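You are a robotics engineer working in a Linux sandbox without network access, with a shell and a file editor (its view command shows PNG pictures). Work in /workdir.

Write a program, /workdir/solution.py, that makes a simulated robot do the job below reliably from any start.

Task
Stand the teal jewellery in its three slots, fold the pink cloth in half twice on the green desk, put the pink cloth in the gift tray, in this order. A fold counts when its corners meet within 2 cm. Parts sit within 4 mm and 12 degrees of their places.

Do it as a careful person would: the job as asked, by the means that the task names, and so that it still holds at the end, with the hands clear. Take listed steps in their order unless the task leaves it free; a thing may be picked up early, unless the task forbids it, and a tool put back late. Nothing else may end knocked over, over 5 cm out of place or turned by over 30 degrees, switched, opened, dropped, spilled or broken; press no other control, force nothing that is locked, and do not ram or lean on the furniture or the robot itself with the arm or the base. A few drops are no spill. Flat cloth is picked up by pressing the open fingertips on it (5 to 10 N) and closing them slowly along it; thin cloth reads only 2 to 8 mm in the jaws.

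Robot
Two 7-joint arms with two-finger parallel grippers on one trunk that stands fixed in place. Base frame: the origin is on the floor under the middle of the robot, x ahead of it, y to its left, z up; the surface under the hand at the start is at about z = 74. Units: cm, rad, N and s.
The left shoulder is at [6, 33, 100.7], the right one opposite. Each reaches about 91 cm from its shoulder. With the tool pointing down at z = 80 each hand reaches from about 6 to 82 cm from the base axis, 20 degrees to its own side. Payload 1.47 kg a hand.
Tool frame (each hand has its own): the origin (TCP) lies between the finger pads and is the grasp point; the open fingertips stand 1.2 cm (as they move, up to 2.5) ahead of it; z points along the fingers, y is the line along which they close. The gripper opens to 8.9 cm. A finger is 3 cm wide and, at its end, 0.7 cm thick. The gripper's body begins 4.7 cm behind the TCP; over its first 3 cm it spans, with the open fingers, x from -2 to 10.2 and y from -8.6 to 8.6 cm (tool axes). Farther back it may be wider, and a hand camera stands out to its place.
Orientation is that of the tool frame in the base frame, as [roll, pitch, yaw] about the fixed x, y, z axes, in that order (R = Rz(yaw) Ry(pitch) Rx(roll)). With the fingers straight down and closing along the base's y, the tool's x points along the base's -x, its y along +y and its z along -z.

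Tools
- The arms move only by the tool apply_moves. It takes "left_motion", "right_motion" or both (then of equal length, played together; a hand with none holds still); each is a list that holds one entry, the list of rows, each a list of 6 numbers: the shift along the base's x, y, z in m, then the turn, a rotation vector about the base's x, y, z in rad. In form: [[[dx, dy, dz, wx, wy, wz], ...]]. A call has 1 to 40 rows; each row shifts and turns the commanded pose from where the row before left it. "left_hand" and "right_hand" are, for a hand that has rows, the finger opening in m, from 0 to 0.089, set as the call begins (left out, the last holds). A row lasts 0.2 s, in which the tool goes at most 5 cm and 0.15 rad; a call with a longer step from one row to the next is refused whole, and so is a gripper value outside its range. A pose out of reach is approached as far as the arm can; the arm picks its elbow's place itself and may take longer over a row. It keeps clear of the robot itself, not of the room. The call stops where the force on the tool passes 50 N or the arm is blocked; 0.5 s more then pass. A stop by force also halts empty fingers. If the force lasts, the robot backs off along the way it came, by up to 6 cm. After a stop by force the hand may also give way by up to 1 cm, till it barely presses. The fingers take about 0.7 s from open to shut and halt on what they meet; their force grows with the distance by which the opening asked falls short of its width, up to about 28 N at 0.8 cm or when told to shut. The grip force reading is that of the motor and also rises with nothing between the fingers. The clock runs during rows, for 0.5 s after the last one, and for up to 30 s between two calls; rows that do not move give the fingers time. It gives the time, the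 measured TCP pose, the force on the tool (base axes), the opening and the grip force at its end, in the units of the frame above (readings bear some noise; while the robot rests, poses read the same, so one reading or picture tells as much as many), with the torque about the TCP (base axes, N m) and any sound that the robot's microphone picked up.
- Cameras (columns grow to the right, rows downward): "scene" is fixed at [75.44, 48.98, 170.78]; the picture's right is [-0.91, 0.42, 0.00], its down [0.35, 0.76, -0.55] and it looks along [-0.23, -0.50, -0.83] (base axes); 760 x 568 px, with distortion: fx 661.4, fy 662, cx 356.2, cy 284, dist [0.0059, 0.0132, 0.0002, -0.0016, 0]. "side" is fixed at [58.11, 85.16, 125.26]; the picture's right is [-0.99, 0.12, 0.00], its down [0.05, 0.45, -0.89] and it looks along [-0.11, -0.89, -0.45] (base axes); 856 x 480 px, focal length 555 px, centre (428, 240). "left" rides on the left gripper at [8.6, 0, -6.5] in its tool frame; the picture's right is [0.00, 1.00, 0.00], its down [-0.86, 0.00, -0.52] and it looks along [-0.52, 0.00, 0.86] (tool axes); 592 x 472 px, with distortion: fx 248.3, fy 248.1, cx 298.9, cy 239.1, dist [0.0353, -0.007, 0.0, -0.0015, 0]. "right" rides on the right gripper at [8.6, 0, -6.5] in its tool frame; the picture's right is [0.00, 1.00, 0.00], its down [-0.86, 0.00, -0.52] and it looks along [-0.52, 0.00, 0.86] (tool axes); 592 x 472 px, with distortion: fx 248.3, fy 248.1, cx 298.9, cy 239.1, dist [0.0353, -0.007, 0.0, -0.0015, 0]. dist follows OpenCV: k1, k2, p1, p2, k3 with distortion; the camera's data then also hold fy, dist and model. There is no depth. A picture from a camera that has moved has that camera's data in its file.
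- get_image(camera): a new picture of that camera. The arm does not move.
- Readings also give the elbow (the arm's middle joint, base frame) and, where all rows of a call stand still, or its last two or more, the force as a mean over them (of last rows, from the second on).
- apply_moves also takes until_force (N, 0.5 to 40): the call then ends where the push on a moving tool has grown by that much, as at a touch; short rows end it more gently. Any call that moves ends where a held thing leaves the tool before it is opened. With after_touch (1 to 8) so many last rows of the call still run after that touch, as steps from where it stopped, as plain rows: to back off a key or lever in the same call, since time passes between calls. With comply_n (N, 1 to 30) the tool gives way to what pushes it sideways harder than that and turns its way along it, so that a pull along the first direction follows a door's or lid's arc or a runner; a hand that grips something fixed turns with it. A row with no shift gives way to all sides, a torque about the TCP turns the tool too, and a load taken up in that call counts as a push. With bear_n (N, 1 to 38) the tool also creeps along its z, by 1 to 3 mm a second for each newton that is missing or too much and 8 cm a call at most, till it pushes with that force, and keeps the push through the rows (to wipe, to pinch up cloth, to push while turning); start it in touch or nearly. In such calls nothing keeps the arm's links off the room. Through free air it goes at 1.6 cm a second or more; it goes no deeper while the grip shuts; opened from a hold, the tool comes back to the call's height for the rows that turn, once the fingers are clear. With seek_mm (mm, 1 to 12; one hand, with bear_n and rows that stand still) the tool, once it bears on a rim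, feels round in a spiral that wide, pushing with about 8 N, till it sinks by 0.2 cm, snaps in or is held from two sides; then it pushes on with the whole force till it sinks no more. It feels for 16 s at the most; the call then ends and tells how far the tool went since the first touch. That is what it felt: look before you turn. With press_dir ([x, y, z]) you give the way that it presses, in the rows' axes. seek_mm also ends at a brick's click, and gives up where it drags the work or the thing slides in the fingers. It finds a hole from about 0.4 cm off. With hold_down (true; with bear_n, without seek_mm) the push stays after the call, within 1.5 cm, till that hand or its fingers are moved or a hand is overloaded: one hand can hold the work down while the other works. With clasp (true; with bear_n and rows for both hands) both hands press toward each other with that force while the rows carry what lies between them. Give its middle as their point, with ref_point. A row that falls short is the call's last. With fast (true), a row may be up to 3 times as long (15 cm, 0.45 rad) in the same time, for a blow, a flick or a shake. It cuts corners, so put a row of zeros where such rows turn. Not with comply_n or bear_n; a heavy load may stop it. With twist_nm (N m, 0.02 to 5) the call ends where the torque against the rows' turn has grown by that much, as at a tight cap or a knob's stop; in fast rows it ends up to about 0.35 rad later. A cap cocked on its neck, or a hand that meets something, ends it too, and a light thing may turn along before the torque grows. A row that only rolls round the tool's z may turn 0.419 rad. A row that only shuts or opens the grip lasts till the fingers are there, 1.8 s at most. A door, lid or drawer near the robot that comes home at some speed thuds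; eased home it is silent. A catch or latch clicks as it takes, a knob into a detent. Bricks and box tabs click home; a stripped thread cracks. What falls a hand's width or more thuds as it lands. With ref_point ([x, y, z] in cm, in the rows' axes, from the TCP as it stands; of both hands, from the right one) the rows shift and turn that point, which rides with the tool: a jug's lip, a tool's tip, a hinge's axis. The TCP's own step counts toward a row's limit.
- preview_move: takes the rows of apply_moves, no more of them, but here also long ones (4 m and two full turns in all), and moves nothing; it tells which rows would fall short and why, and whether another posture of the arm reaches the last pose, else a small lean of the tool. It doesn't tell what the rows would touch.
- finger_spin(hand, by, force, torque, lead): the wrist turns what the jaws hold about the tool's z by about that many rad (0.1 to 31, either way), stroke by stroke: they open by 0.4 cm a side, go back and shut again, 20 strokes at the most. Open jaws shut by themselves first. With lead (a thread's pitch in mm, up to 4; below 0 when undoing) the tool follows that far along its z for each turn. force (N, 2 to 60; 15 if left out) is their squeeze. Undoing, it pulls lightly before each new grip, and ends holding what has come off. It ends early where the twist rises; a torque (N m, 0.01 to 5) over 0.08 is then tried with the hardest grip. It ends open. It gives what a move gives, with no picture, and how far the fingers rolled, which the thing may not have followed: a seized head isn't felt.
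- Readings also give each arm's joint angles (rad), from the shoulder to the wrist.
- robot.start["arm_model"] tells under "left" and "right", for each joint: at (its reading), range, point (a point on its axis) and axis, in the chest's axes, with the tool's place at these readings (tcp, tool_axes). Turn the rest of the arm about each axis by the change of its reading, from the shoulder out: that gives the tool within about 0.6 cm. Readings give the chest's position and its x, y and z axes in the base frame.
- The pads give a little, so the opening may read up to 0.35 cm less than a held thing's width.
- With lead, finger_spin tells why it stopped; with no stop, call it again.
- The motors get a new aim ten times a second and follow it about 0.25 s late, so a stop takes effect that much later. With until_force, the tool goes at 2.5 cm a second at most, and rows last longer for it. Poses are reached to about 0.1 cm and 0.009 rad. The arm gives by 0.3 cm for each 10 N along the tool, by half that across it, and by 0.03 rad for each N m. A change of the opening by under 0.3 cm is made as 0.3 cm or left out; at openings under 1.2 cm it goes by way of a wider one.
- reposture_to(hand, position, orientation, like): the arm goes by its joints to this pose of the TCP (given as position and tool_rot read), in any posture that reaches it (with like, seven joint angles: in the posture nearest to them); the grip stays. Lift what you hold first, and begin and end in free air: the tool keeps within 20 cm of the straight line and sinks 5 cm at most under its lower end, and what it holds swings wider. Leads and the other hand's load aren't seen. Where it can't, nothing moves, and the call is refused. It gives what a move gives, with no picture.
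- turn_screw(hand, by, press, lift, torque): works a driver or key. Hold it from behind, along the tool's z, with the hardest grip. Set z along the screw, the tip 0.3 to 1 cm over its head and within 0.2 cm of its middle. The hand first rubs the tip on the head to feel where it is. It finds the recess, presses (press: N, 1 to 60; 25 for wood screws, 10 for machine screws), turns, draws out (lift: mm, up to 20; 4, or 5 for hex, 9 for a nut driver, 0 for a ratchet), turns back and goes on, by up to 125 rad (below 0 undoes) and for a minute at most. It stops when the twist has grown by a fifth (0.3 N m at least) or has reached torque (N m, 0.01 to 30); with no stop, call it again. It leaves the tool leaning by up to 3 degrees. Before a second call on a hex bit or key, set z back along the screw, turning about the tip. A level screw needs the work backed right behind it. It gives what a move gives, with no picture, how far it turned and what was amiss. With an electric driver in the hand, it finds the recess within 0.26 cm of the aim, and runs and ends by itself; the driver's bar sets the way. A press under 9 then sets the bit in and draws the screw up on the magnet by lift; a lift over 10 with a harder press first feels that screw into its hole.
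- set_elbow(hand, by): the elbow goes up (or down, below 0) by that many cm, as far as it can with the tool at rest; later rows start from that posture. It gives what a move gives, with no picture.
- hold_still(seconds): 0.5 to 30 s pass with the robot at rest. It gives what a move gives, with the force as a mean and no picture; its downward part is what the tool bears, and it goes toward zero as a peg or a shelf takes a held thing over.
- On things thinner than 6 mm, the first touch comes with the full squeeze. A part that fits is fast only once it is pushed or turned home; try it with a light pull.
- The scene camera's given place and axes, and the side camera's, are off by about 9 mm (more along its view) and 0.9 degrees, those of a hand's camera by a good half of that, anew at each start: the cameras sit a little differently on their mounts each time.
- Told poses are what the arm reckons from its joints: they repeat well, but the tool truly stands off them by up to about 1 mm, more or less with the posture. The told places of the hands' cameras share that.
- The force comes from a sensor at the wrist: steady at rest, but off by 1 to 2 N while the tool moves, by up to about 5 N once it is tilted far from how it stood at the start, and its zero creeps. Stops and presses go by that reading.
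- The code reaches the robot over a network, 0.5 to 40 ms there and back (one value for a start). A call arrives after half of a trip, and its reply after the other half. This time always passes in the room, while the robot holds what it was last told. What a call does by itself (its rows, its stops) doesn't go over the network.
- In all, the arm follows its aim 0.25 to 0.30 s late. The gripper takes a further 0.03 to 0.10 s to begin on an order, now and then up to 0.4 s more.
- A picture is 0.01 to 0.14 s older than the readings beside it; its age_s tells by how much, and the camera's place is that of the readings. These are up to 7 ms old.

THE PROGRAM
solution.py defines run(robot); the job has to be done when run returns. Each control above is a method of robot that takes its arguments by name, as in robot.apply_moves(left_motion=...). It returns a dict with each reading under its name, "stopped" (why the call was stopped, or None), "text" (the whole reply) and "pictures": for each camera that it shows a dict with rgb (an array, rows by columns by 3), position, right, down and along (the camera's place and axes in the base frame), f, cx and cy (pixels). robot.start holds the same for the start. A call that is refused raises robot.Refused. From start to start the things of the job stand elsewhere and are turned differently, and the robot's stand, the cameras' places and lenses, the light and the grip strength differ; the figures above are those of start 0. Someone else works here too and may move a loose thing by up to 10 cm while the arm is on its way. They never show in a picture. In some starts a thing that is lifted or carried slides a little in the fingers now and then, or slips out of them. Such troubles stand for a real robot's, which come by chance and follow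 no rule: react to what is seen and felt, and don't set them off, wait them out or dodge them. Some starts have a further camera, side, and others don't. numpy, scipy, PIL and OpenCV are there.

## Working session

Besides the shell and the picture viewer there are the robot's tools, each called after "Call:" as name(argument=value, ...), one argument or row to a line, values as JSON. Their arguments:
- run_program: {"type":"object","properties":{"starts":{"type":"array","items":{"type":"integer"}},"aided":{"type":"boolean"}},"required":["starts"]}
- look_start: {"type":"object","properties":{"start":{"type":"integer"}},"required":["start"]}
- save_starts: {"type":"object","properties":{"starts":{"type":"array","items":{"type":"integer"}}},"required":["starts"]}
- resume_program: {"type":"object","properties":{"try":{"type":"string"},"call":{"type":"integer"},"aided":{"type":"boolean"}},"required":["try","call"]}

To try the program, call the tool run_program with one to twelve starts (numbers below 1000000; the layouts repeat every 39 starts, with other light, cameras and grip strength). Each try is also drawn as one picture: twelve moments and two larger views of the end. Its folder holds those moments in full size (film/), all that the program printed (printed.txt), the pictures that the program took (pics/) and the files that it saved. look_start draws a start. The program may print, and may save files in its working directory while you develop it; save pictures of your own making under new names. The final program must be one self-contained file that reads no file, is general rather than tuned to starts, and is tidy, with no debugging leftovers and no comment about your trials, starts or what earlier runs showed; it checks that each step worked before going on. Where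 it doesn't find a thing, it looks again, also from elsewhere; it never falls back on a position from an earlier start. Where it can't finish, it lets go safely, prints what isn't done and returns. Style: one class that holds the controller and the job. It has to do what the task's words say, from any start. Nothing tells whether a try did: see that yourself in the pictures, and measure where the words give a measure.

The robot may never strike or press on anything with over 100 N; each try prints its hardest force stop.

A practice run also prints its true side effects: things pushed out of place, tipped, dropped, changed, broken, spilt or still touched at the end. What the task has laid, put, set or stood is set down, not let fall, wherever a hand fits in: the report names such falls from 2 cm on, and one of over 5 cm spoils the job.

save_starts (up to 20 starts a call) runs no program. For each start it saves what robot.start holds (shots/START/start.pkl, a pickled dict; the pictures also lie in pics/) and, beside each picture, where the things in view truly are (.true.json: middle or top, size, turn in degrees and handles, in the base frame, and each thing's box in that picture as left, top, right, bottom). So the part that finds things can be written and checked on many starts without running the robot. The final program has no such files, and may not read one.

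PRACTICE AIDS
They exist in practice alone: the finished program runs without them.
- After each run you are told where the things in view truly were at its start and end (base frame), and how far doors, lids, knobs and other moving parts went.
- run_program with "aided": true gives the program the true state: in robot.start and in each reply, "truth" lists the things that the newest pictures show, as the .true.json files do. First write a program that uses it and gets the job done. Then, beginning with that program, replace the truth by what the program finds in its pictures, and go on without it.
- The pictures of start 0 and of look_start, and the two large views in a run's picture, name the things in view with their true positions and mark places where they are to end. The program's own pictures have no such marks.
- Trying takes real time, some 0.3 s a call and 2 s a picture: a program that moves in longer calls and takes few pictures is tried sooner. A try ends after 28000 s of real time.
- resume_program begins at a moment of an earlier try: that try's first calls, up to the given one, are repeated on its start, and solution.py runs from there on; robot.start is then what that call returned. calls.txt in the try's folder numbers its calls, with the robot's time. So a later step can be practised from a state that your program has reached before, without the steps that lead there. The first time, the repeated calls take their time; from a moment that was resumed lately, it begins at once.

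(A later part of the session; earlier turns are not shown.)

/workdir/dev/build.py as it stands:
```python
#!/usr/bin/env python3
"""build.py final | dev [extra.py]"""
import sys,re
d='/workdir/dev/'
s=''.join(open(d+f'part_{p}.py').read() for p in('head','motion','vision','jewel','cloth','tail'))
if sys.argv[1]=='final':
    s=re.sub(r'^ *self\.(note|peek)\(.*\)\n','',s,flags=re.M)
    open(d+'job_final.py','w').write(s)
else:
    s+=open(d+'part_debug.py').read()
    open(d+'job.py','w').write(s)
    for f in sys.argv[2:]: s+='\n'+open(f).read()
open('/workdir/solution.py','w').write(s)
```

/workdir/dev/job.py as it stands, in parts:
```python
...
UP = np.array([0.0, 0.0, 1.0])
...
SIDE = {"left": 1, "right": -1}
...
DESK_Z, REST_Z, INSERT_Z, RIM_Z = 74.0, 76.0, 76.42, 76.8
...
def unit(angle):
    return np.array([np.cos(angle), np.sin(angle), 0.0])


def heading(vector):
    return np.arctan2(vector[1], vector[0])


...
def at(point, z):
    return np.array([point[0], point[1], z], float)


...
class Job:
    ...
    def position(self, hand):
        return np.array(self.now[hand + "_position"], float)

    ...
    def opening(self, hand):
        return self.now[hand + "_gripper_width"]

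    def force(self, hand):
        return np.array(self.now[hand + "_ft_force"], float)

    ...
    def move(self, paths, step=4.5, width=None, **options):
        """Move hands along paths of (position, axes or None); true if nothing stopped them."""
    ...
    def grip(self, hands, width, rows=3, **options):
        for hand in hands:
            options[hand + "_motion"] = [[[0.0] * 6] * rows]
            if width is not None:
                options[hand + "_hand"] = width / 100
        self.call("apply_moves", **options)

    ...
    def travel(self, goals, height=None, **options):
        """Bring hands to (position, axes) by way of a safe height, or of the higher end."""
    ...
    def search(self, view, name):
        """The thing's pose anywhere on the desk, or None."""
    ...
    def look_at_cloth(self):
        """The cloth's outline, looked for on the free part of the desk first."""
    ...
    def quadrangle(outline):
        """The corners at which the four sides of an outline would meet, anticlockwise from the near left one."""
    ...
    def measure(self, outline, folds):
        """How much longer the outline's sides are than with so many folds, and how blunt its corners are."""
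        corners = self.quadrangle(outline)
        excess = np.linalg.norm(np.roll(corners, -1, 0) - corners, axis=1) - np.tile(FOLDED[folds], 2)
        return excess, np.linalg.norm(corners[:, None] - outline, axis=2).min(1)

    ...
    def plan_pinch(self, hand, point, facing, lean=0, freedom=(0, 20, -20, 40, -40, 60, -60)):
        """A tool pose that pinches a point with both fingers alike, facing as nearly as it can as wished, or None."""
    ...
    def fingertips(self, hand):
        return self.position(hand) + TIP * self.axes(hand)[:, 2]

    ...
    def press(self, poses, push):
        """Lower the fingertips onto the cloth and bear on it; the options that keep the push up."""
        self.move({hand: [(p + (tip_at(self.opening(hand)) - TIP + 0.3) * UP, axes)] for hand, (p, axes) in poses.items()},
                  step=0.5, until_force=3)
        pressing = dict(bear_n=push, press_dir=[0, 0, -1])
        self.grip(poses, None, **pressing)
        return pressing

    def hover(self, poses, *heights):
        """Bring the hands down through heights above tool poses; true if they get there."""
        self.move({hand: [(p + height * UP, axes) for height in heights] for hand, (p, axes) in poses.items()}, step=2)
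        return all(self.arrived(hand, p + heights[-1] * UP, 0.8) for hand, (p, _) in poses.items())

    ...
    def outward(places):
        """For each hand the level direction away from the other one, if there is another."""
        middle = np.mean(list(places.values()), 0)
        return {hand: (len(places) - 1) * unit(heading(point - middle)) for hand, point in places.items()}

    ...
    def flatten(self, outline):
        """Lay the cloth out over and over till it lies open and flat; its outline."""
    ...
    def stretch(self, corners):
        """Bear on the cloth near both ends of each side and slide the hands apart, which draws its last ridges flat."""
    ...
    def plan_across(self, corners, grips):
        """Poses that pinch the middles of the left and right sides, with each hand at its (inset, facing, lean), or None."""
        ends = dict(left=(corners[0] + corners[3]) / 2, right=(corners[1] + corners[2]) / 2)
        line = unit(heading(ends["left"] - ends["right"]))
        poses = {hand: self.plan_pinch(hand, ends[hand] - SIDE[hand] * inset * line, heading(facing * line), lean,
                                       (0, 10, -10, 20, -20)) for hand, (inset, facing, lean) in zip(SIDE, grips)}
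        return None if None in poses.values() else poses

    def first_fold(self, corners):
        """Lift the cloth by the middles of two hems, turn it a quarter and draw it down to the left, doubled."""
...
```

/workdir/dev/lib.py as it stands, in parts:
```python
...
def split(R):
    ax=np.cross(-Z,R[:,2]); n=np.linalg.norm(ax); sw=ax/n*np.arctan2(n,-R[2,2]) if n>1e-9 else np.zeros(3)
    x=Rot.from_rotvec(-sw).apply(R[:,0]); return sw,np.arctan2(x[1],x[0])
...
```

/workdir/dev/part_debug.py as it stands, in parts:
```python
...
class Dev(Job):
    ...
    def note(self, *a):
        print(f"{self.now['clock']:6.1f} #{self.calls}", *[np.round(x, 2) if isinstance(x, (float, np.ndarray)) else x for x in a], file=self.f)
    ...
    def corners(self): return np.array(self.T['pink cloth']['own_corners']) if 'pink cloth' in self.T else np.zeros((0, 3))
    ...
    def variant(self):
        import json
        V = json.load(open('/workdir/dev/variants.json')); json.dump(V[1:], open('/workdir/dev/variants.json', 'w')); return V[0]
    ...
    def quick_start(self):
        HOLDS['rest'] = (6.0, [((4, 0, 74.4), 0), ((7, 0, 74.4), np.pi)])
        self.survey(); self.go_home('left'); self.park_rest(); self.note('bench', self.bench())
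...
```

Call:
run_program(
  starts=[360,364,373,362,386,357,375,369,366,374,354,352],
  aided=true,
)

```text
start 360: the program ran to its end; ended at 608 s after 290 calls; force stops 1, the hardest at 50 N; side effects: none; picture: runs/109_start360/film.png
truly, at the start (base frame, cm): blue gift tray middle [73.8, -28.4, 75.4], turned 50.0 degrees; teal resin bangle middle [55.8, 21.9, 78.2], turned 89.0 degrees; teal resin ring middle [55.7, 14.5, 76.5], turned 89.0 degrees; teal resin pendant middle [55.7, 9.2, 76.7], turned 89.0 degrees; pink cloth middle [76.6, 14.3, 75.8], its own corners [[83.7, 7.4, 74.1], [74.1, 12.8, 74.2], [75.2, 26.1, 74.1], [84.8, 22.6, 74.1]], 24% lying open; green desk top [74.9, -1.2, 74.0], turned -90.0 degrees; gift tray top [76.6, -30.8, 74.4], turned 50.0 degrees; jewellery rest middle [55.8, 16.7, 75.0], turned -91.0 degrees
truly, at the end (base frame, cm): blue gift tray middle [73.8, -28.4, 75.4], turned 50.0 degrees; teal resin bangle middle [67.8, -4.3, 78.2], turned -1.0 degrees; teal resin ring middle [60.0, -4.2, 76.5], turned -1.0 degrees; teal resin pendant middle [54.5, -4.1, 76.7], turned 0.0 degrees; pink cloth middle [80.0, -33.6, 75.5], its own corners [[83.6, -42.4, 77.1], [83.1, -41.9, 78.2], [83.4, -42.3, 78.7], [82.4, -39.5, 76.8]], 25% lying open; green desk top [74.9, -1.2, 74.0], turned -90.0 degrees; gift tray top [76.6, -30.8, 74.4], turned 50.0 degrees; jewellery rest middle [62.0, -4.2, 75.0], turned 179.0 degrees
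truly, parts that move: door lever turns from 0 (shut) to 40 (open) degrees: -0 at the start, -0 to -0 on the way, -0 at the end
0.23 .19 .36 .51 .93 m .92 .95 m .95 .92 m .93 .94 s .96 F1=1.0 .5 T=1.1 .5 F2=2.5 .23 P=3.1 .26 |

start 364: the program ran to its end; ended at 532 s after 261 calls; force stops 0; side effects: none; picture: runs/109_start364/film.png
truly, at the start (base frame, cm): blue gift tray middle [65.6, -38.8, 75.4], turned 0.0 degrees; teal resin bangle middle [66.0, 25.8, 78.2], turned 58.0 degrees; teal resin ring middle [62.1, 19.5, 76.5], turned 58.0 degrees; teal resin pendant middle [59.3, 15.0, 76.7], turned 58.0 degrees; pink cloth middle [74.1, 12.8, 75.6], its own corners [[75.5, 2.4, 74.1], [68.8, 10.1, 74.1], [80.5, 24.0, 74.1], [72.9, 20.6, 75.8]], 23% lying open; green desk top [74.9, -6.2, 74.0], turned -90.0 degrees; gift tray top [65.6, -42.5, 74.4], turned 0.0 degrees; jewellery rest middle [63.3, 21.4, 75.0], turned -122.0 degrees
truly, at the end (base frame, cm): blue gift tray middle [65.6, -38.8, 75.4], turned 0.0 degrees; teal resin bangle middle [70.2, -15.3, 78.2], turned -2.0 degrees; teal resin ring middle [62.5, -15.1, 76.5], turned -2.0 degrees; teal resin pendant middle [57.2, -14.9, 76.7], turned -2.0 degrees; pink cloth middle [65.5, 13.0, 74.5], its own corners [[76.8, -1.8, 75.2], [53.6, 6.1, 74.1], [52.1, 26.5, 74.1], [77.6, 22.3, 74.1]], 78% lying open; green desk top [74.9, -6.2, 74.0], turned -90.0 degrees; gift tray top [65.6, -42.5, 74.4], turned 0.0 degrees; jewellery rest middle [64.5, -15.2, 75.0], turned 178.0 degrees
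truly, parts that move: door lever turns from 0 (shut) to 40 (open) degrees: -0 at the start, -0 to -0 on the way, -0 at the end
0.23 .26 .47 .74 .94 m .94 .93 .89 .46 .74 .88

start 373: the program ran to its end; ended at 543 s after 267 calls; force stops 0; side effects: none; picture: runs/109_start373/film.png
truly, at the start (base frame, cm): blue gift tray middle [72.6, -28.4, 75.4], turned 76.0 degrees; teal resin bangle middle [63.0, 14.6, 78.2], turned 104.0 degrees; teal resin ring middle [64.8, 7.4, 76.5], turned 104.0 degrees; teal resin pendant middle [66.0, 2.2, 76.7], turned 104.0 degrees; pink cloth middle [81.5, 13.7, 75.7], its own corners [[83.1, 3.3, 74.1], [76.5, 11.1, 74.1], [87.8, 23.8, 74.1], [83.0, 22.5, 77.2]], 22% lying open; green desk top [74.9, -11.2, 74.0], turned -90.0 degrees; gift tray top [76.2, -29.3, 74.4], turned 76.0 degrees; jewellery rest middle [64.2, 9.5, 75.0], turned -76.0 degrees
truly, at the end (base frame, cm): blue gift tray middle [72.6, -28.4, 75.4], turned 76.0 degrees; teal resin bangle middle [59.4, -42.6, 78.2], turned 163.0 degrees; teal resin ring middle [66.9, -44.8, 76.5], turned 164.0 degrees; teal resin pendant middle [72.0, -46.3, 76.7], turned 164.0 degrees; pink cloth middle [65.8, 6.1, 74.4], its own corners [[79.6, 19.6, 74.1], [78.9, -2.4, 74.5], [51.6, -1.0, 74.1], [52.2, 19.2, 74.1]], 77% lying open; green desk top [74.9, -11.2, 74.0], turned -90.0 degrees; gift tray top [76.2, -29.3, 74.4], turned 76.0 degrees; jewellery rest middle [65.0, -44.2, 75.0], turned -16.0 degrees
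truly, parts that move: door lever turns from 0 (shut) to 40 (open) degrees: -0 at the start, -0 to -0 on the way, -0 at the end
0.2 .53 .89 .94 .86 .98 s .98 F1=2.6 .49 x F2=6.6 .25 x P=3.8 .27 x | .29 .27 .29 .79

start 362: the program ran to its end; ended at 420 s after 229 calls; force stops 0; side effects: none; picture: runs/109_start362/film.png
truly, at the start (base frame, cm): blue gift tray middle [52.9, -24.8, 75.4], turned -137.0 degrees; teal resin bangle middle [43.0, 14.8, 78.2], turned 88.0 degrees; teal resin ring middle [42.8, 7.4, 76.5], turned 88.0 degrees; teal resin pendant middle [42.6, 2.1, 76.7], turned 88.0 degrees; pink cloth middle [56.4, 11.7, 76.0], its own corners [[62.9, 4.3, 74.1], [53.4, 9.0, 74.2], [58.7, 21.4, 74.1], [53.5, 20.6, 76.4]], 18% lying open; green desk top [49.9, -6.2, 74.0], turned -90.0 degrees; gift tray top [50.4, -22.0, 74.4], turned -137.0 degrees; jewellery rest middle [42.8, 9.5, 75.0], turned -92.0 degrees
truly, at the end (base frame, cm): blue gift tray middle [52.9, -24.8, 75.4], turned -137.0 degrees; teal resin bangle middle [29.7, -16.8, 78.2], turned 88.0 degrees; teal resin ring middle [29.4, -24.6, 76.5], turned 88.0 degrees; teal resin pendant middle [29.3, -29.9, 76.7], turned 88.0 degrees; pink cloth middle [51.1, -22.8, 74.9], its own corners [[53.0, -31.4, 74.5], [50.6, -31.8, 74.5], [52.2, -33.3, 74.6], [53.1, -32.1, 74.7]], 28% lying open; green desk top [49.9, -6.2, 74.0], turned -90.0 degrees; gift tray top [50.4, -22.0, 74.4], turned -137.0 degrees; jewellery rest middle [29.5, -22.6, 75.0], turned -92.0 degrees
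truly, parts that move: door lever turns from 0 (shut) to 40 (open) degrees: -0 at the start, -0 to -0 on the way, -0 at the end
0.16 .3 .66 .79 .97 s .96 .97 s .99 F1=1.5 .49 x F2=4.2 .27 x P=2.5 .28 x |

start 386: the program ran to its end; ended at 549 s after 265 calls; force stops 0; side effects: none; picture: runs/109_start386/film.png
truly, at the start (base frame, cm): blue gift tray middle [71.8, -16.5, 75.4], turned 21.0 degrees; teal resin bangle middle [55.2, 23.2, 78.2], turned 118.0 degrees; teal resin ring middle [58.7, 16.7, 76.5], turned 118.0 degrees; teal resin pendant middle [61.2, 12.0, 76.7], turned 118.0 degrees; pink cloth middle [72.9, 22.4, 75.9], its own corners [[76.3, 13.1, 74.1], [67.9, 20.2, 74.1], [75.6, 34.0, 74.1], [73.7, 31.6, 77.1]], 22% lying open; green desk top [69.9, -6.2, 74.0], turned -90.0 degrees; gift tray top [73.1, -20.0, 74.4], turned 21.0 degrees; jewellery rest middle [57.7, 18.6, 75.0], turned -62.0 degrees
truly, at the end (base frame, cm): blue gift tray middle [71.8, -16.5, 75.4], turned 21.0 degrees; teal resin bangle middle [51.3, -17.5, 78.2], turned 118.0 degrees; teal resin ring middle [55.0, -24.4, 76.5], turned 118.0 degrees; teal resin pendant middle [57.7, -29.1, 76.7], turned 117.0 degrees; pink cloth middle [72.1, 23.8, 74.6], its own corners [[75.0, 36.4, 76.0], [78.5, 8.7, 74.1], [54.7, 17.9, 74.6], [74.3, 31.3, 75.7]], 54% lying open; green desk top [69.9, -6.2, 74.0], turned -90.0 degrees; gift tray top [73.1, -20.0, 74.4], turned 21.0 degrees; door lever middle [97.2, 56.2, 102.1], turned to -0.0 degrees (shut 0.0, open 40.0); pattern card middle [83.4, 14.3, 54.3], turned -90.0 degrees; jewellery rest middle [54.0, -22.6, 75.0], turned -62.0 degrees
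truly, parts that move: door lever turns from 0 (shut) to 40 (open) degrees: -0 at the start, -0 to -0 on the way, -0 at the end
0.19 .74 .95 .98 s .98 F1=1.1 .5 T=1.1 .5 F2=3.1 .22 x P=2.7 .27 | .29 .29 .27 .31 .45

start 357: the program ran to its end; ended at 556 s after 276 calls; force stops 0; side effects: none; picture: runs/109_start357/film.png
truly, at the start (base frame, cm): blue gift tray middle [68.4, -20.3, 75.4], turned 155.0 degrees; teal resin bangle middle [46.6, 26.4, 78.2], turned 86.0 degrees; teal resin ring middle [46.1, 19.1, 76.5], turned 86.0 degrees; teal resin pendant middle [45.7, 13.8, 76.7], turned 86.0 degrees; pink cloth middle [73.1, 15.8, 75.5], its own corners [[75.1, 4.3, 74.1], [67.6, 14.1, 74.1], [78.5, 26.9, 74.1], [79.1, 24.7, 74.1]], 26% lying open; green desk top [64.9, -6.2, 74.0], turned -90.0 degrees; gift tray top [69.9, -16.9, 74.4], turned 155.0 degrees; jewellery rest middle [46.2, 21.2, 75.0], turned -94.0 degrees
truly, at the end (base frame, cm): blue gift tray middle [68.4, -20.3, 75.4], turned 155.0 degrees; teal resin bangle middle [46.3, -17.3, 78.2], turned 85.0 degrees; teal resin ring middle [45.7, -24.8, 76.5], turned 85.0 degrees; teal resin pendant middle [45.3, -30.1, 76.7], turned 85.0 degrees; pink cloth middle [59.5, 16.9, 74.1], its own corners [[44.5, 30.2, 74.2], [73.0, 32.8, 74.1], [75.2, 4.5, 74.1], [46.5, 1.1, 74.3]], 96% lying open; green desk top [64.9, -6.2, 74.0], turned -90.0 degrees; gift tray top [69.9, -16.9, 74.4], turned 155.0 degrees; door lever middle [92.2, 56.1, 102.1], turned to -0.0 degrees (shut 0.0, open 40.0); jewellery rest middle [45.9, -22.6, 75.0], turned -95.0 degrees
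truly, parts that move: door lever turns from 0 (shut) to 40 (open) degrees: -0 at the start, -0 to -0 on the way, -0 at the end
0.27 .91 .85 .96 m .99 .98 s .97 F1=4.9 .32 x .32 .44 .95 m .9 .98 m .98

start 375: the program ran to its end; ended at 439 s after 211 calls; force stops 0; side effects: none; picture: runs/109_start375/film.png
truly, at the start (base frame, cm): blue gift tray middle [60.5, -39.5, 75.4], turned 18.0 degrees; teal resin bangle middle [42.6, 9.2, 78.2], turned 124.0 degrees; teal resin ring middle [46.7, 3.1, 76.5], turned 124.0 degrees; teal resin pendant middle [49.7, -1.3, 76.7], turned 124.0 degrees; pink cloth middle [64.7, 2.7, 75.5], its own corners [[70.2, -6.0, 74.1], [60.1, -1.4, 74.1], [66.4, 15.5, 74.1], [68.8, 13.3, 74.1]], 27% lying open; green desk top [59.9, -16.2, 74.0], turned -90.0 degrees; gift tray top [61.7, -43.0, 74.4], turned 18.0 degrees; jewellery rest middle [45.5, 4.9, 75.0], turned -56.0 degrees
truly, at the end (base frame, cm): blue gift tray middle [60.5, -39.5, 75.4], turned 18.0 degrees; teal resin bangle middle [40.6, -33.5, 78.2], turned 94.0 degrees; teal resin ring middle [41.1, -40.8, 76.5], turned 94.0 degrees; teal resin pendant middle [41.7, -46.2, 76.7], turned 93.0 degrees; pink cloth middle [61.5, -41.7, 74.9], its own corners [[53.0, -35.4, 75.8], [55.0, -36.1, 74.9], [54.3, -36.3, 74.6], [54.2, -37.1, 74.6]], 28% lying open; green desk top [59.9, -16.2, 74.0], turned -90.0 degrees; gift tray top [61.7, -43.0, 74.4], turned 18.0 degrees; jewellery rest middle [41.0, -38.8, 75.0], turned -86.0 degrees
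truly, parts that move: door lever turns from 0 (shut) to 40 (open) degrees: -0 at the start, -0 to -0 on the way, -0 at the end
0.26 .82 .9 .92 .98 m .97 1.0 s 1.0 F1=0.5 .5 F2=2.4 .24 x P=2.1 .28 x |

start 369: the program ran to its end; ended at 421 s after 198 calls; force stops 0; side effects: none; picture: runs/109_start369/film.png
truly, at the start (base frame, cm): blue gift tray middle [63.5, -18.6, 75.4], turned -112.0 degrees; teal resin bangle middle [50.3, 20.6, 78.2], turned 83.0 degrees; teal resin ring middle [49.4, 13.2, 76.5], turned 83.0 degrees; teal resin pendant middle [48.7, 8.0, 76.7], turned 83.0 degrees; pink cloth middle [69.9, 17.9, 75.6], its own corners [[77.4, 7.6, 74.1], [66.5, 13.7, 74.1], [73.4, 28.1, 74.1], [65.1, 25.0, 76.4]], 26% lying open; green desk top [64.9, -6.2, 74.0], turned -90.0 degrees; gift tray top [60.1, -17.2, 74.4], turned -112.0 degrees; jewellery rest middle [49.6, 15.4, 75.0], turned -97.0 degrees
truly, at the end (base frame, cm): blue gift tray middle [63.5, -18.6, 75.4], turned -112.0 degrees; teal resin bangle middle [46.7, -32.1, 78.2], turned 83.0 degrees; teal resin ring middle [45.8, -39.8, 76.5], turned 83.0 degrees; teal resin pendant middle [45.1, -45.1, 76.7], turned 83.0 degrees; pink cloth middle [61.2, -17.4, 74.8], its own corners [[71.1, -12.4, 74.9], [70.5, -16.4, 75.0], [70.1, -15.8, 74.5], [69.6, -15.3, 74.5]], 28% lying open; green desk top [64.9, -6.2, 74.0], turned -90.0 degrees; gift tray top [60.1, -17.2, 74.4], turned -112.0 degrees; jewellery rest middle [46.0, -37.8, 75.0], turned -97.0 degrees
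truly, parts that move: door lever turns from 0 (shut) to 40 (open) degrees: -0 at the start, -0 to -0 on the way, -0 at the end
0.24 .52 .53 .93 .98 s .97 F1=1.6 .49 T=1.4 .49 F2=3.6 .24 x P=4.0 .29 x |

start 366: the program ran to its end; ended at 545 s after 267 calls; force stops 0; side effects: none; picture: runs/109_start366/film.png
truly, at the start (base frame, cm): blue gift tray middle [57.6, -24.9, 75.4], turned -89.0 degrees; teal resin bangle middle [39.3, 26.8, 78.2], turned 103.0 degrees; teal resin ring middle [40.9, 19.6, 76.5], turned 103.0 degrees; teal resin pendant middle [42.1, 14.4, 76.7], turned 103.0 degrees; pink cloth middle [57.7, 21.4, 75.7], its own corners [[57.8, 10.5, 74.1], [52.5, 20.3, 74.1], [64.8, 32.0, 76.3], [60.4, 28.7, 74.7]], 21% lying open; green desk top [54.9, -6.2, 74.0], turned -90.0 degrees; gift tray top [53.9, -24.9, 74.4], turned -89.0 degrees; jewellery rest middle [40.5, 21.7, 75.0], turned -77.0 degrees
truly, at the end (base frame, cm): blue gift tray middle [59.7, -22.2, 75.4], turned -54.0 degrees; teal resin bangle middle [36.2, -17.3, 78.2], turned 88.0 degrees; teal resin ring middle [36.0, -24.8, 76.5], turned 88.0 degrees; teal resin pendant middle [35.8, -30.1, 76.7], turned 88.0 degrees; pink cloth middle [46.1, 15.1, 74.2], its own corners [[58.5, -0.5, 74.1], [61.1, 29.0, 74.1], [33.1, 29.9, 74.8], [33.5, 3.5, 74.0]], 93% lying open; green desk top [54.9, -6.2, 74.0], turned -90.0 degrees; gift tray top [56.7, -24.4, 74.4], turned -54.0 degrees; jewellery rest middle [36.0, -22.6, 75.0], turned -92.0 degrees
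truly, parts that move: door lever turns from 0 (shut) to 40 (open) degrees: -0 at the start, -0 to -0 on the way, -0 at the end
0.19 .51 .6 .93 .95 s .98 F1=0.7 .5 F2=1.6 .25 P=0.9 .25 x | .23 .25 .26 .33 .53

start 374: the program ran to its end; ended at 680 s after 340 calls; force stops 0; side effects: none; picture: runs/109_start374/film.png
truly, at the start (base frame, cm): blue gift tray middle [60.0, -20.7, 75.4], turned 90.0 degrees; teal resin bangle middle [43.8, 19.0, 78.2], turned 95.0 degrees; teal resin ring middle [44.4, 11.6, 76.5], turned 95.0 degrees; teal resin pendant middle [44.8, 6.3, 76.7], turned 95.0 degrees; pink cloth middle [62.6, 13.8, 75.7], its own corners [[65.6, 4.1, 74.1], [57.3, 11.2, 74.2], [65.5, 25.7, 74.1], [63.1, 23.6, 76.5]], 22% lying open; green desk top [59.9, -6.2, 74.0], turned -90.0 degrees; gift tray top [63.7, -20.7, 74.4], turned 90.0 degrees; jewellery rest middle [44.2, 13.8, 75.0], turned -85.0 degrees
truly, at the end (base frame, cm): blue gift tray middle [60.0, -20.7, 75.4], turned 90.0 degrees; teal resin bangle middle [42.3, -36.7, 78.2], turned 153.0 degrees; teal resin ring middle [49.0, -40.0, 76.5], turned 154.0 degrees; teal resin pendant middle [53.7, -42.3, 76.7], turned 154.0 degrees; pink cloth middle [64.6, -21.7, 74.8], its own corners [[72.6, -16.1, 74.5], [71.5, -15.2, 76.1], [71.8, -15.9, 74.9], [71.9, -15.5, 74.7]], 26% lying open; green desk top [59.9, -6.2, 74.0], turned -90.0 degrees; gift tray top [63.7, -20.7, 74.4], turned 90.0 degrees; jewellery rest middle [47.1, -39.0, 75.0], turned -26.0 degrees
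truly, parts that move: door lever turns from 0 (shut) to 40 (open) degrees: -0 at the start, -0 to -0 on the way, -0 at the end
0.2 .81 .99 s .99 F1=0.7 .5 F2=3.8 .26 x P=4.3 .29 x | .28 .26 .41 .62 .87 .96 1.01 s 1.01 F1=0.6 .5 T=0.6 .5 F2=0.9 .23 P=1.4 .26 |

start 354: the program ran to its end; ended at 560 s after 274 calls; force stops 0; side effects: none; picture: runs/109_start354/film.png
truly, at the start (base frame, cm): blue gift tray middle [50.3, -32.3, 75.4], turned -14.0 degrees; teal resin bangle middle [37.0, 15.5, 78.2], turned 96.0 degrees; teal resin ring middle [37.7, 8.1, 76.5], turned 96.0 degrees; teal resin pendant middle [38.2, 2.8, 76.7], turned 96.0 degrees; pink cloth middle [61.0, 11.0, 75.7], its own corners [[67.9, 5.0, 74.1], [58.1, 7.6, 74.1], [59.4, 23.1, 75.2], [66.7, 21.3, 74.1]], 27% lying open; green desk top [54.9, -11.2, 74.0], turned -90.0 degrees; gift tray top [49.5, -35.9, 74.4], turned -14.0 degrees; jewellery rest middle [37.5, 10.3, 75.0], turned -84.0 degrees; door lever middle [82.2, 51.2, 102.1], turned to -0.0 degrees (shut 0.0, open 40.0)
truly, at the end (base frame, cm): blue gift tray middle [50.3, -32.4, 75.4], turned -14.0 degrees; teal resin bangle middle [67.0, -36.0, 78.2], turned 80.0 degrees; teal resin ring middle [65.7, -43.3, 76.5], turned 80.0 degrees; teal resin pendant middle [64.8, -48.5, 76.7], turned 80.0 degrees; pink cloth middle [58.0, 8.2, 74.7], its own corners [[52.4, 3.7, 74.1], [61.1, -8.3, 74.1], [42.2, 12.0, 74.1], [59.3, 11.8, 75.3]], 50% lying open; green desk top [54.9, -11.2, 74.0], turned -90.0 degrees; gift tray top [49.5, -35.9, 74.4], turned -14.0 degrees; jewellery rest middle [66.1, -41.1, 75.0], turned -100.0 degrees; door lever middle [82.2, 51.2, 102.1], turned to -0.0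 degrees (shut 0.0, open 40.0)
truly, parts that move: door lever turns from 0 (shut) to 40 (open) degrees: -0 at the start, -0 to -0 on the way, -0 at the end
0.26 .53 .9 .92 .98 s .98 F1=0.9 .5 F2=2.2 .25 P=2.3 .27 x | .32 .3 .24 .29 .36

start 352: the program ran to its end; ended at 569 s after 273 calls; force stops 0; side effects: none; picture: runs/109_start352/film.png
truly, at the start (base frame, cm): blue gift tray middle [66.0, -23.7, 75.4], turned -151.0 degrees; teal resin bangle middle [55.3, 16.2, 78.2], turned 66.0 degrees; teal resin ring middle [52.3, 9.4, 76.5], turned 66.0 degrees; teal resin pendant middle [50.1, 4.6, 76.7], turned 66.0 degrees; pink cloth middle [68.4, 13.4, 75.8], its own corners [[69.6, 4.0, 74.1], [63.6, 10.7, 74.1], [71.7, 24.5, 74.1], [71.1, 21.0, 76.0]], 18% lying open; green desk top [64.9, -11.2, 74.0], turned -90.0 degrees; gift tray top [64.2, -20.5, 74.4], turned -151.0 degrees; jewellery rest middle [53.2, 11.4, 75.0], turned -114.0 degrees
truly, at the end (base frame, cm): blue gift tray middle [66.0, -23.7, 75.4], turned -151.0 degrees; teal resin bangle middle [45.2, -23.5, 78.2], turned 96.0 degrees; teal resin ring middle [46.3, -31.3, 76.6], turned 93.0 degrees; teal resin pendant middle [46.6, -36.7, 76.7], turned 96.0 degrees; pink cloth middle [51.0, 16.6, 74.7], its own corners [[41.8, 25.7, 74.4], [50.1, 11.0, 74.1], [42.7, 3.3, 74.1], [44.4, 26.7, 74.1]], 46% lying open; green desk top [64.9, -11.2, 74.0], turned -90.0 degrees; gift tray top [64.2, -20.5, 74.4], turned -151.0 degrees; jewellery rest middle [45.8, -29.2, 75.0], turned -84.0 degrees
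truly, parts that move: door lever turns from 0 (shut) to 40 (open) degrees: -0 at the start, -0 to -0 on the way, -0 at the end
0.17 .64 .93 .99 s .99 F1=1.0 .5 T=0.9 .5 F2=3.4 .24 x P=3.0 .26 | .26 .25 .22 .43 .46
```

```bash
cd /workdir/dev; cat > t_f2b.py <<'E'
import glob,re,sys,numpy as np,ast
np.set_printoptions(precision=1,suppress=True,linewidth=220,formatter={'float':lambda x:f'{x:4.1f}'})
def C(l): return np.array(ast.literal_eval(re.search(r'\[\[.*?\]\]',l).group(0)))
print('order: near a b, far a b')
for f in sorted(sum((glob.glob(f'/workdir/runs/{p}*/log.txt') for p in sys.argv[1:]),[])):
    L=open(f).readlines()
    for i,l in enumerate(L):
        if 'R second_fold begin' in l:
            t=next(x for x in L[i::-1] if ' TOP ' in x); C0=C(t); seg=[]
            for x in L[i:]:
                seg.append(x)
                if 'R pack end' in x: break
            P=[C(x) for x in seg if ' peek ' in x]
            if len(P)<6: continue
            o=np.argsort(C0[:,0]); o=np.r_[sorted(o[:2],key=lambda k:C0[k,1]),sorted(o[2:],key=lambda k:C0[k,1])]
            pin=[x.split('PINCH')[1].strip()[-9:] for x in seg if 'PINCH' in x][0]; c=lambda a:a-a.mean()
            A,B,H,D=[p[o] for p in P[:4]]; C0=C0[o]
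            print(f.split('/')[3][9:],l.split()[1],'c'+t.split()[3],pin,'y0',c(C0[:,1]),'dx1',(A-C0)[:,0],'dx2',(B-A)[:,0],'\n      hang z',c(H[:,2]),'y',c(H[:,1]),'drawn x',c(D[:,0]),'y',c(D[:,1]))
E
python3 t_f2b.py 109; grep -h "stopped\|limit" ../runs/109_start360/log.txt | grep -v "grown\|touch" | cut -c1-220 | head
```

```text
order: near a b, far a b
352 #152 c7 0.25 0.35 y0 [-0.3  0.1 -0.2  0.3] dx1 [ 2.5  2.5 -2.1 -2.1] dx2 [-0.3 -0.4 -1.3 -1.1] 
      hang z [ 0.4 -1.5  0.4  0.6] y [ 0.2  1.6 -0.9 -0.8] drawn x [ 0.0 -1.7  0.8  0.9] y [ 0.1  1.3 -0.9 -0.6]
354 #149 c7 0.32 0.32 y0 [-0.2  0.0  0.0  0.1] dx1 [ 2.7  2.6 -2.0 -2.1] dx2 [-0.8  0.5 -0.2 -0.4] 
      hang z [-0.7  0.9 -0.9  0.7] y [ 0.2 -0.3  0.4 -0.3] drawn x [-0.9  0.5 -0.5  1.1] y [ 0.5 -0.4  0.4 -0.4]
360 #259 c14 0.68 0.32 y0 [ 1.9  1.9 -1.8 -1.8] dx1 [ 2.5  2.5 -2.5 -2.5] dx2 [ 0.9  0.6 -2.1 -1.2] 
      hang z [-0.2 -0.2  1.1 -0.7] y [ 0.2  1.2 -0.8 -0.7] drawn x [-0.6 -0.5  1.3 -0.3] y [ 0.3  0.9 -0.7 -0.4]
362 #197 c9 0.35 0.32 y0 [-0.2  0.7 -0.4 -0.2] dx1 [ 2.5  2.4 -2.0 -2.4] dx2 [ 0.1 -0.1  0.1 -0.8] 
      hang z [ 0.9 -0.9 -0.6  0.7] y [-1.3 -1.6  2.3  0.4] drawn x [ 0.9 -0.9 -0.8  0.8] y [-1.6 -1.2  2.2  0.7]
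366 #154 c7 0.32 0.32 y0 [-0.0  0.4 -0.3 -0.0] dx1 [ 2.7  2.7 -2.4 -2.4] dx2 [ 0.6  0.2 -0.8 -0.5] 
      hang z [ 0.6 -0.8  0.1  0.0] y [-0.3  0.6 -0.5  0.2] drawn x [ 0.3 -1.0  0.5  0.2] y [-0.5  0.3 -0.3  0.4]
369 #168 c8 0.76 0.32 y0 [-0.4 -0.2 -0.1  0.7] dx1 [ 2.6  2.6 -2.2 -2.2] dx2 [ 0.7  0.4  0.0  0.6] 
      hang z [ 1.0  0.6  0.7 -2.2] y [-0.5  0.0 -1.2  1.7] drawn x [ 0.4  0.4  1.0 -1.9] y [-0.6 -0.3 -0.7  1.6]
373 #175 c8  0.27 0.3 y0 [-0.6  1.0 -0.2 -0.0] dx1 [ 2.6  2.6 -2.1 -2.1] dx2 [ 0.9  0.9 -1.1 -1.5] 
      hang z [-0.4 -2.0  1.3  1.0] y [ 1.7  3.3 -2.1 -2.8] drawn x [-0.6 -2.2  1.5  1.4] y [ 1.3  3.1 -2.0 -2.5]
374 #116 c5 0.28 0.28 y0 [ 0.0  0.7 -0.5 -0.3] dx1 [ 2.5  2.5 -2.3 -1.8] dx2 [ 0.8  0.7 -0.2  0.4] 
      hang z [ 1.2  0.4  0.5 -1.9] y [-1.0 -0.4 -0.4  1.8] drawn x [ 0.5  0.3  1.0 -1.8] y [-0.8 -0.2 -0.7  1.7]
374 #310 c17 0.28 0.28 y0 [-0.2 -0.1  0.0  0.3] dx1 [ 2.5  2.5 -2.5 -2.4] dx2 [ 0.9  0.8 -0.6 -0.8] 
      hang z [ 0.5 -0.1 -0.0 -0.3] y [ 0.1  0.3 -0.2 -0.2] drawn x [ 0.1 -0.3  0.5 -0.2] y [-0.2  0.2 -0.0  0.2]
375 #180 c9 0.29 0.31 y0 [-0.2  0.1  0.0  0.0] dx1 [ 2.6  2.6 -2.3 -2.5] dx2 [ 0.4  0.3 -1.2 -1.2] 
      hang z [ 0.4 -0.5  0.5 -0.2] y [ 0.6  1.1 -0.9 -0.6] drawn x [-0.1 -0.9  0.5  0.4] y [ 0.7  1.0 -1.0 -0.6]
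386 #137 c7 0.29 0.29 y0 [ 1.6  1.8 -1.8 -1.6] dx1 [ 2.7  2.7 -2.5 -2.5] dx2 [ 0.2  0.5 -2.4 -1.1] 
      hang z [-0.1  0.2  1.4 -1.4] y [ 0.2  0.0 -0.8  0.6] drawn x [-0.5 -0.2  1.7 -1.1] y [ 0.5  0.2 -0.9  0.4]
     42.7 #23 apply r n4 [54.94 -4.04 76.71] F [ 0.1  0.2 -1.5] w 6.0 26.5 q [ 0.56  0.6  -0.02  1.82  0.02  0.72  0.53] stopped in row 4 (right hand): the force on the tool changed by as muc
     75.0 #39 apply l n40 [ 74.26  32.99 107.19] F [-0.2 -2.5 -0.3] w 0.32 27.6 q [-0.24  0.52  0.18  1.17  0.32  1.19  1.28] stopped in row 5 (right hand): the force on the tool changed by as muc
     75.0 #39 apply r n40 [ 72.82  19.1  106.14] F [0.3 1.9 0.3] w 0.36 28.4 q [ 0.96  0.88 -0.49  1.07 -0.56  0.27  1.42] stopped in row 5 (right hand): the force on the tool changed by as muc
    107.6 #54 apply l n1 [69.1  32.07 76.89] F [-1.1 -1.9  2.8] w 0.24 28.1 q [-0.15  0.79  0.22  1.51 -0.19  0.86 -0.16] stopped in row 1 (right hand): the force on the tool passed its limit 
    107.6 #54 apply r n1 [64.95 18.89 76.96] F [1.2 1.5 0.8] w 0.2 27.9 q [0.64 1.18 0.06 0.91 0.31 0.71 2.31] stopped in row 1 (right hand): the force on the tool passed its limit 
    114.6 #57 apply l n40 [ 59.91  32.3  107.72] F [-0.8 -1.7  0.2] w 0.24 27.9 q [-0.17  0.21  0.21  1.47 -0.04  1.46  0.06] stopped in row 4 (right hand): the force on the tool changed by as muc
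    114.6 #57 apply r n40 [ 59.71  18.28 108.03] F [0.7 1.6 0.2] w 0.2 28.3 q [0.6  0.66 0.12 0.99 0.33 1.06 2.12] stopped in row 4 (right hand): the force on the tool changed by as muc
    136.2 #66 apply l n3 [55.98 11.91 77.48] F [0.1 0.  0.7] w 0.24 27.6 q [ 0.19  0.52  0.22  1.94 -0.17  0.7   0.54] stopped in row 3 (left hand): the force on the tool changed by as much
    169.2 #80 apply l n40 [ 74.36  34.89 107.43] F [-0.3 -2.7 -0.4] w 0.2 28.5 q [-0.04  0.57  0.02  1.03 -0.    1.28 -0.03] stopped in row 8 (right hand): the force on the tool changed by as muc
    169.2 #80 apply r n40 [ 73.35  15.99 106.5 ] F [0.5 1.9 0.2] w 0.41 27.9 q [ 0.51  0.76  0.18  1.15 -0.24  0.28  1.81] stopped in row 8 (right hand): the force on the tool changed by as muc
```

```bash
cd /workdir/runs; for d in 07[7-9]_* 08[0-35-9]_* 09[01]_*; do echo "$d: $(cut -c1-170 $d/printed.txt | head -4 | tr '\n' '|' | cut -c1-330)"; done 2>/dev/null | head -30
```

```text
077_start221: {'w': 6.8, 'g': 3.8, 'f': 8, 'up': 0.55, 'peeks': True} before [[32.4, 20.4, 74.1], [61.5, 20.1, 74.1], [61.4, 20.2, 74.1], [32.3, 19.6, 74.1]] mid [46.83 13.26 74.  ]|gathered [ 2.2 -1.6 -1.7  2. ] 3.04 77.2 76.59 [-1.   0.7  9.6]|shut [ 3.5 -2.9 -2.9  2.9] 0.32 6.3 76.58 [ 0.8 -0.1  3.9]|hang [[0.0, 0.1], [0.4, 0.3], [0.3, 0.9
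078_start221: {'w': 6.8, 'g': 3.8, 'f': 8, 'up': 1.0}| gathered [ 2.1 -1.6 -1.6  2. ] 3.0 77.3 76.6| shut [ 2.9 -2.7 -2.7  2.7] 0.29 25.9 76.98 [0.  0.1 0.4]|hang [[-0.5, 0.3], [0.7, -0.2], [0.4, 0.3], [-0.7, -0.5]] z [4.1 4.2 3.8 3.8] max 1.4 top 18.8 0.29|
079_start221: {'w': 6.8, 'g': 3.8, 'f': 8, 'up': 1.0, 'push': 4, 'low': 0.6}| gathered [ 2.5 -1.6 -1.6  2.4] 3.0 77.3 76.57| shut [ 3.1 -3.  -3.   2.5] 0.29 25.6 76.83 [0.1 0.  1.2]|hang [[-0.1, 0.7], [0.6, -0.3], [0.4, 0.5], [-0.8, -0.9]] z [4.8 4.7 4.2 3.5] max 1.8 top 18.8 0.29|
080_start221: {'pk': 'R'}|   [[-12.5, 0.3], [12.7, 0.0], [12.6, 0.1], [-12.7, -0.5]] z [0.1 0.1 0.1 0.1] max 25.4 top 2.9|   [[-0.1, 0.4], [0.4, -0.2], [0.0, 0.5], [-0.4, -0.5]] z [3.4 3.7 3.1 2.9] max 1.1 top 18.5 [ 0.3 -0.3 -5.   0.1] [ 0.3  0.   5.2 -0.7]|   [[-0.4, 0.2], [1.0, 0.5], [0.2, 0.1], [-0.7, -0.7]] z [0.1 0.1 0.1 0.1] max 2.1 to
081_start221: {'pk': 'D'}|   [[-12.4, 0.4], [12.6, -0.1], [12.5, 0.0], [-12.6, -0.4]] z [0.1 0.1 0.1 0.1] max 25.2 top 2.9|   [[-0.2, 0.7], [0.6, -0.7], [0.1, 0.4], [-0.5, -0.2]] z [3.4 3.9 3.1 2.9] max 1.6 top 18.2 [ 0.3 -0.1 -3.5  0.1] [ 0.3  0.   3.5 -0.2]|   [[-0.2, 0.4], [0.8, 0.2], [0.1, -0.1], [-0.8, -0.4]] z [0.1 0.1 0.1 0.1] max 1.7 
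082_start221: {}|   [[-12.5, 0.3], [12.7, 0.1], [12.6, 0.2], [-12.7, -0.5]] z [0.1 0.1 0.1 0.1] max 25.4 top 3.0|   [[-0.0, 0.7], [0.4, 0.2], [0.5, -0.1], [-0.8, -0.8]] z [2.5 2.9 1.8 1.7] max 1.6 top 17.6 [ 0.3  0.  -1.8 -0.2] [ 0.3  0.   2.  -0.2]|   [[0.3, 1.0], [0.7, 0.4], [-0.4, -0.6], [-0.6, -0.8]] z [0.1 0.2 0.1 0.2] max 2.0 top 3.7 [ 
083_start221: {'s2': 0.1, 'up': 1.8, 'low': 1.8}|   [[-12.3, 0.6], [12.6, -0.2], [12.4, -0.2], [-12.6, -0.2]] z [0.1 0.1 0.1 0.1] max 25.2 top 3.0|   [[0.0, 0.0], [0.4, 0.4], [0.1, 0.4], [-0.5, -1.0]] z [2.6 2.5 1.7 1.6] max 1.7 top 16.9 [ 0.3 -0.5 -0.3 -0.1] [0.2 0.  0.6 0.1]|   [[0.3, 0.7], [0.5, 0.4], [-0.3, -0.0], [-0.6, -1.1]] z [0.7 0.6
085_start221: {'peeks': 'left'}|   [[-12.3, 0.4], [12.6, -0.1], [12.4, 0.0], [-12.6, -0.4]] z [0.1 0.1 0.1 0.1] max 25.2 top 2.7|   [[-12.4, 0.5], [12.6, -0.1], [12.4, -0.0], [-12.7, -0.3]] z [0.1 0.1 0.1 0.1] max 25.3 top 3.1|   [[-11.5, 0.8], [11.8, -0.2], [11.9, -0.2], [-12.1, -0.5]] z [0.1 0.2 0.1 0.1] max 24.0 top 3.3 [ 0.3 -0.1 -0.9  0.
086_start221: {'up': 0.85, 'peeks': 'left'}|   [[-11.9, 0.4], [12.1, -0.0], [12.0, 0.1], [-12.2, -0.4]] z [0.1 0.1 0.1 0.1] max 24.3 top 2.9|   [[-11.5, 0.6], [11.5, -0.2], [11.2, -0.1], [-11.2, -0.2]] z [0.1 0.1 0.1 0.1] max 22.9 top 3.3 [ 0.3 -0.3 -0.8  0. ] [0.3 0.  1.1 0. ]|   [[0.1, 0.1], [0.4, 0.1], [0.1, 0.9], [-0.6, -1.2]] z [3.5 3.8 
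087_start221: {'up': 0, 'peeks': 'left', 'b2': 4}|   [[-11.9, 0.4], [12.1, -0.0], [12.0, 0.1], [-12.2, -0.4]] z [0.1 0.1 0.1 0.1] max 24.3 top 2.9|   [[-11.7, 0.4], [11.8, 0.1], [11.8, 0.2], [-12.0, -0.6]] z [0.1 0.1 0.1 0.1] max 23.8 top 3.2 [ 1.   0.2 -0.1  2.6] [0.4 0.2 0.4 2.8]|   [[0.2, 0.4], [0.5, 0.2], [0.2, 0.7], [-0.8, -1.2]] z [3.5 
088_start221: F2 [[0.2, 0.4], [0.7, 0.7], [0.6, 0.8], [-1.5, -1.8]] z [0.4 0.2 0.4 0.1] max 3.3 top 2.5|  in  [[0.2, 0.4], [0.7, 0.7], [0.6, 0.8], [-1.5, -1.8]] z [0.4 0.2 0.4 0.1] max 3.3 top 2.5|pat [1. 0.] 1.3 [[0.2, 0.4], [0.7, 0.7], [0.6, 0.8], [-1.5, -1.8]] z [0.4 0.2 0.4 0.1] max 3.3 top 2.5|  in  [[0.2, -0.6], [0.8, -0.7], [0.6, -0.6]
089_start221: {'up': 0.85, 'b2': 5, 't2': 0.2, 'low': 3.2, 'tamp': 1}|tamped [[-14.4, -0.0], [14.6, 0.2], [14.5, 0.3], [-14.5, -0.4]] z [0.1 0.1 0.1 0.1] max 29.1 top 1.1|[[-14.4, -0.0], [14.6, 0.2], [14.5, 0.3], [-14.5, -0.4]] z [0.1 0.1 0.1 0.1] max 29.1 top 1.1|   [[-12.1, 0.0], [12.2, 0.1], [12.1, 0.2], [-12.2, -0.4]] z [0.1 0.1 0.1 0.1] 
090_start221: {'up': 0.85, 'b2': 5, 't2': 0.2, 'low': 3.2, 'tamp': 0}|   [[-11.9, 0.6], [12.2, -0.2], [12.0, -0.1], [-12.2, -0.2]] z [0.1 0.1 0.1 0.1] max 24.4 top 2.8|   [[-11.0, 1.0], [11.6, -0.4], [11.5, -0.3], [-11.9, -0.2]] z [0.1 0.1 0.1 0.1] max 23.5 top 3.6 [ 0.4 -0.4 -0.7  1.5] [0.4 0.  0.7 0.6]|   [[0.2, 0.5], [0.4, -0.2], [-0.1, 0.
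091_start221: {'tamp2': 1}|T1 [[-14.4, 0.1], [14.5, 0.2], [14.4, 0.2], [-14.6, -0.4]] z [0.1 0.1 0.1 0.1] max 29.1 top 1.2|F2 [[-0.1, 0.2], [0.4, 0.1], [0.0, -0.1], [-0.5, -0.4]] z [0.6 0.5 0.6 0.7] max 1.0 top 2.1|T2 [[0.2, 0.0], [0.2, 0.3], [-0.1, 0.1], [-0.4, -0.4]] z [0.7 0.7 0.8 0.8] max 0.9 top 2.4|
```

```bash
cd /workdir/dev; cat > x32.py <<'E'
class Enough(Exception): pass
VARS = dict(A=dict(w=7, n=2.3, up=0.85), B=dict(w=7.2, n=2.4, bear=1), C=dict(w=7.2, n=2.4, up=0.35), D=dict(w=6.2, n=0, push=5))
def frame(j):
    C = j.corners(); o = np.argsort(C[:, 0]); o = np.r_[sorted(o[:2], key=lambda k: k in j.upper), sorted(o[2:], key=lambda k: k in j.upper)]
    C = C[o]; a = unit(heading(C[2:].mean(0) - C[:2].mean(0))); return C, a, np.cross(UP, a)
def trial(j, name):
    v = VARS[name]; o = j.look_at_cloth(); Q = j.quadrangle(o); C0, a, l = frame(j); L = (C0[2:] - C0[:2]) @ a
    if L.min() < 27.7 or abs(j.measure(o, 1)[0]).max() > 2.2: return
    poses = j.plan_across(Q, [(2, 1, -0.37), (v.get('inset', 2.4), -1, 0)]) or j.plan_across(Q, [(2, 1, 0), (2.4, -1, -0.37)])
    if not poses: raise Enough
    out = j.outward({h: p for h, (p, _) in poses.items()})
    j.travel({h: (p + 9 * UP + 4 * out[h], R) for h, (p, R) in poses.items()}, width=v['w']); j.hover(poses, 5, 1.2)
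    pressing = j.press(poses, v.get('push', 8)); mid = j.fingertips('right'); j.grip(poses, v['n'], rows=1, **pressing); C1 = frame(j)[0]
    if v['n']:
        if 'up' in v: j.move({h: [(j.position(h) + v['up'] * UP, None)] for h in poses})
        else: j.grip(poses, None, **dict(pressing, bear_n=v['bear']))
        j.grip(poses, 0, rows=1)
    C2 = frame(j)[0]; F = [j.force(h)[2] for h in SIDE]; here = {h: j.position(h) for h in SIDE}
    j.move({h: [(at(here[h], p[2] + 8), None)] for h, (p, _) in poses.items()}, step=1.5)
    C3 = frame(j)[0]; d = np.abs((C3 - j.fingertips('right')) @ a); y = (C3 - C0) @ l; s = np.array([1, 1, -1, -1]); r = lambda x: np.round(x, 1)
    j.note('TRIAL', name, 'score %.1f %.1f' % (np.ptp(d), np.ptp(y)), 'e', r((C0[:2] + C0[2:]) @ a / 2 - mid @ a), 'L', r(L), 'in', r((mid - (C0[:2] + C0[2:]) / 2) @ l), 'dx1', r(s * ((C1 - C0) @ a)), 'dx2', r(s * ((C2 - C1) @ a)),
           'd', r(d), 'w', np.array([j.opening(h) for h in SIDE]), 'F', r(F))
    j.story.append(f'{name}{np.ptp(d):.1f}')
    j.move({h: [(at(here[h], p[2] + 2), None)] for h, (p, _) in poses.items()}, step=2); j.grip(poses, 4, rows=1)
    j.move({h: [(j.position(h) + 8 * UP + 5 * out[h], None)] for h in poses}, step=3)
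def restore(j):
    C, a, l = frame(j); near, far = C[:2][np.argmax(C[:2] @ a)], C[2:][np.argmin(C[2:] @ a)]; hem = (C @ l).mean()
    ends = {h: at(p + (hem + 7 - p @ l) * l + k * 1.6 * a, DESK_Z) for h, p, k in (('left', far, -1), ('right', near, 1))}
    poses = {h: j.plan_pinch(h, ends[h], heading(a * SIDE[h]), 0, [0, 10, -10]) for h in SIDE}
    if None in poses.values(): j.note('no restore'); raise Enough
    j.travel({h: (p + 9 * UP, R) for h, (p, R) in poses.items()}, width=8); j.hover(poses, 1.2)
    pressing = j.press(poses, 3); pull = (29.2 - (far - near) @ a) / 2 + 0.4
    j.move({h: [(j.position(h) + SIDE[h] * pull * a, None)] for h in SIDE}, step=0.8, **pressing)
    j.move({h: [(j.position(h) + 6 * UP, None), (j.position(h) + [0, 9 * SIDE[h], 12], None)] for h in SIDE}, step=3)
def trials(j, until, names):
    k = j.chance.integers(len(names)); bad = 0
    while j.now['clock'] < until and bad < 3:
        n = len(j.story); trial(j, names[k % len(names)])
        if isinstance(j.story[-1], str): k += 1; bad = 0; del j.story[-2]
        else: bad += 1
        restore(j)
def MAIN(j):
    try:
        if j.now['clock'] > 1:
            v = j.variant(); j.restore(v['run']); j.upper = v['upper']; VARS.update(v.get('vars', {})); trials(j, j.now['clock'] + v['time'], v['names'])
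        else:
            j.quick_start()
            while j.now['clock'] < UNTIL - 120:
                look = j.look_at_cloth
                def limited():
                    if j.now['clock'] > UNTIL - 90: raise Enough
                    return look()
                j.look_at_cloth = limited; o = j.flatten(j.look_at_cloth()); j.look_at_cloth = look
                j.stretch(j.quadrangle(o)); o = j.look_at_cloth(); j.upper = np.argsort(j.corners()[:, 0])[2:]; j.note('R first_fold begin'); j.first_fold(j.quadrangle(o)); j.story.clear()
                trials(j, UNTIL, NAMES)
    except Enough: pass
    finally: print(*j.story)
UNTIL, NAMES = 500, 'ABCD'
E
echo '[{"run":"104_start327","upper":[1,2],"time":110,"names":"BCD"}]' > variants.json; python3 build.py dev x32.py
```

```text
(no output)
```

Call:
resume_program(
  try="104_start327",
  call=118,
  aided=true,
)

```text
start 327: the program ran to its end; ended at 328 s after 50 calls; force stops 10, the hardest at 62 N; side effects: none; picture: runs/110_start327/film.png
truly, at the start (base frame, cm): blue gift tray middle [57.6, -24.9, 75.4], turned -89.0 degrees; teal resin bangle middle [39.3, 26.8, 78.2], turned 103.0 degrees; teal resin ring middle [40.9, 19.6, 76.5], turned 103.0 degrees; teal resin pendant middle [42.1, 14.4, 76.7], turned 103.0 degrees; pink cloth middle [57.7, 21.4, 75.7], its own corners [[57.8, 10.5, 74.1], [52.5, 20.3, 74.1], [64.8, 32.0, 76.3], [60.4, 28.7, 74.7]], 21% lying open; green desk top [54.9, -6.2, 74.0], turned -90.0 degrees; gift tray top [53.9, -24.9, 74.4], turned -89.0 degrees; jewellery rest middle [40.5, 21.7, 75.0], turned -77.0 degrees
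truly, at the end (base frame, cm): blue gift tray middle [57.6, -24.9, 75.4], turned -89.0 degrees; teal resin bangle middle [36.3, -17.0, 78.2], turned 87.0 degrees; teal resin ring middle [35.9, -24.8, 76.5], turned 87.0 degrees; teal resin pendant middle [35.7, -30.0, 76.7], turned 87.0 degrees; pink cloth middle [39.3, 18.3, 74.9], its own corners [[30.7, 14.1, 74.1], [29.9, 13.6, 74.1], [42.8, 9.1, 74.1], [43.0, 10.2, 74.1]], 27% lying open; green desk top [54.9, -6.2, 74.0], turned -90.0 degrees; gift tray top [53.9, -24.9, 74.4], turned -89.0 degrees; jewellery rest middle [36.1, -22.8, 75.0], turned -93.0 degrees
truly, parts that move: door lever turns from 0 (shut) to 40 (open) degrees: -0 at the start, -0 to -0 on the way, -0 at the end
B0.3 0.26 0.26 0.26
```

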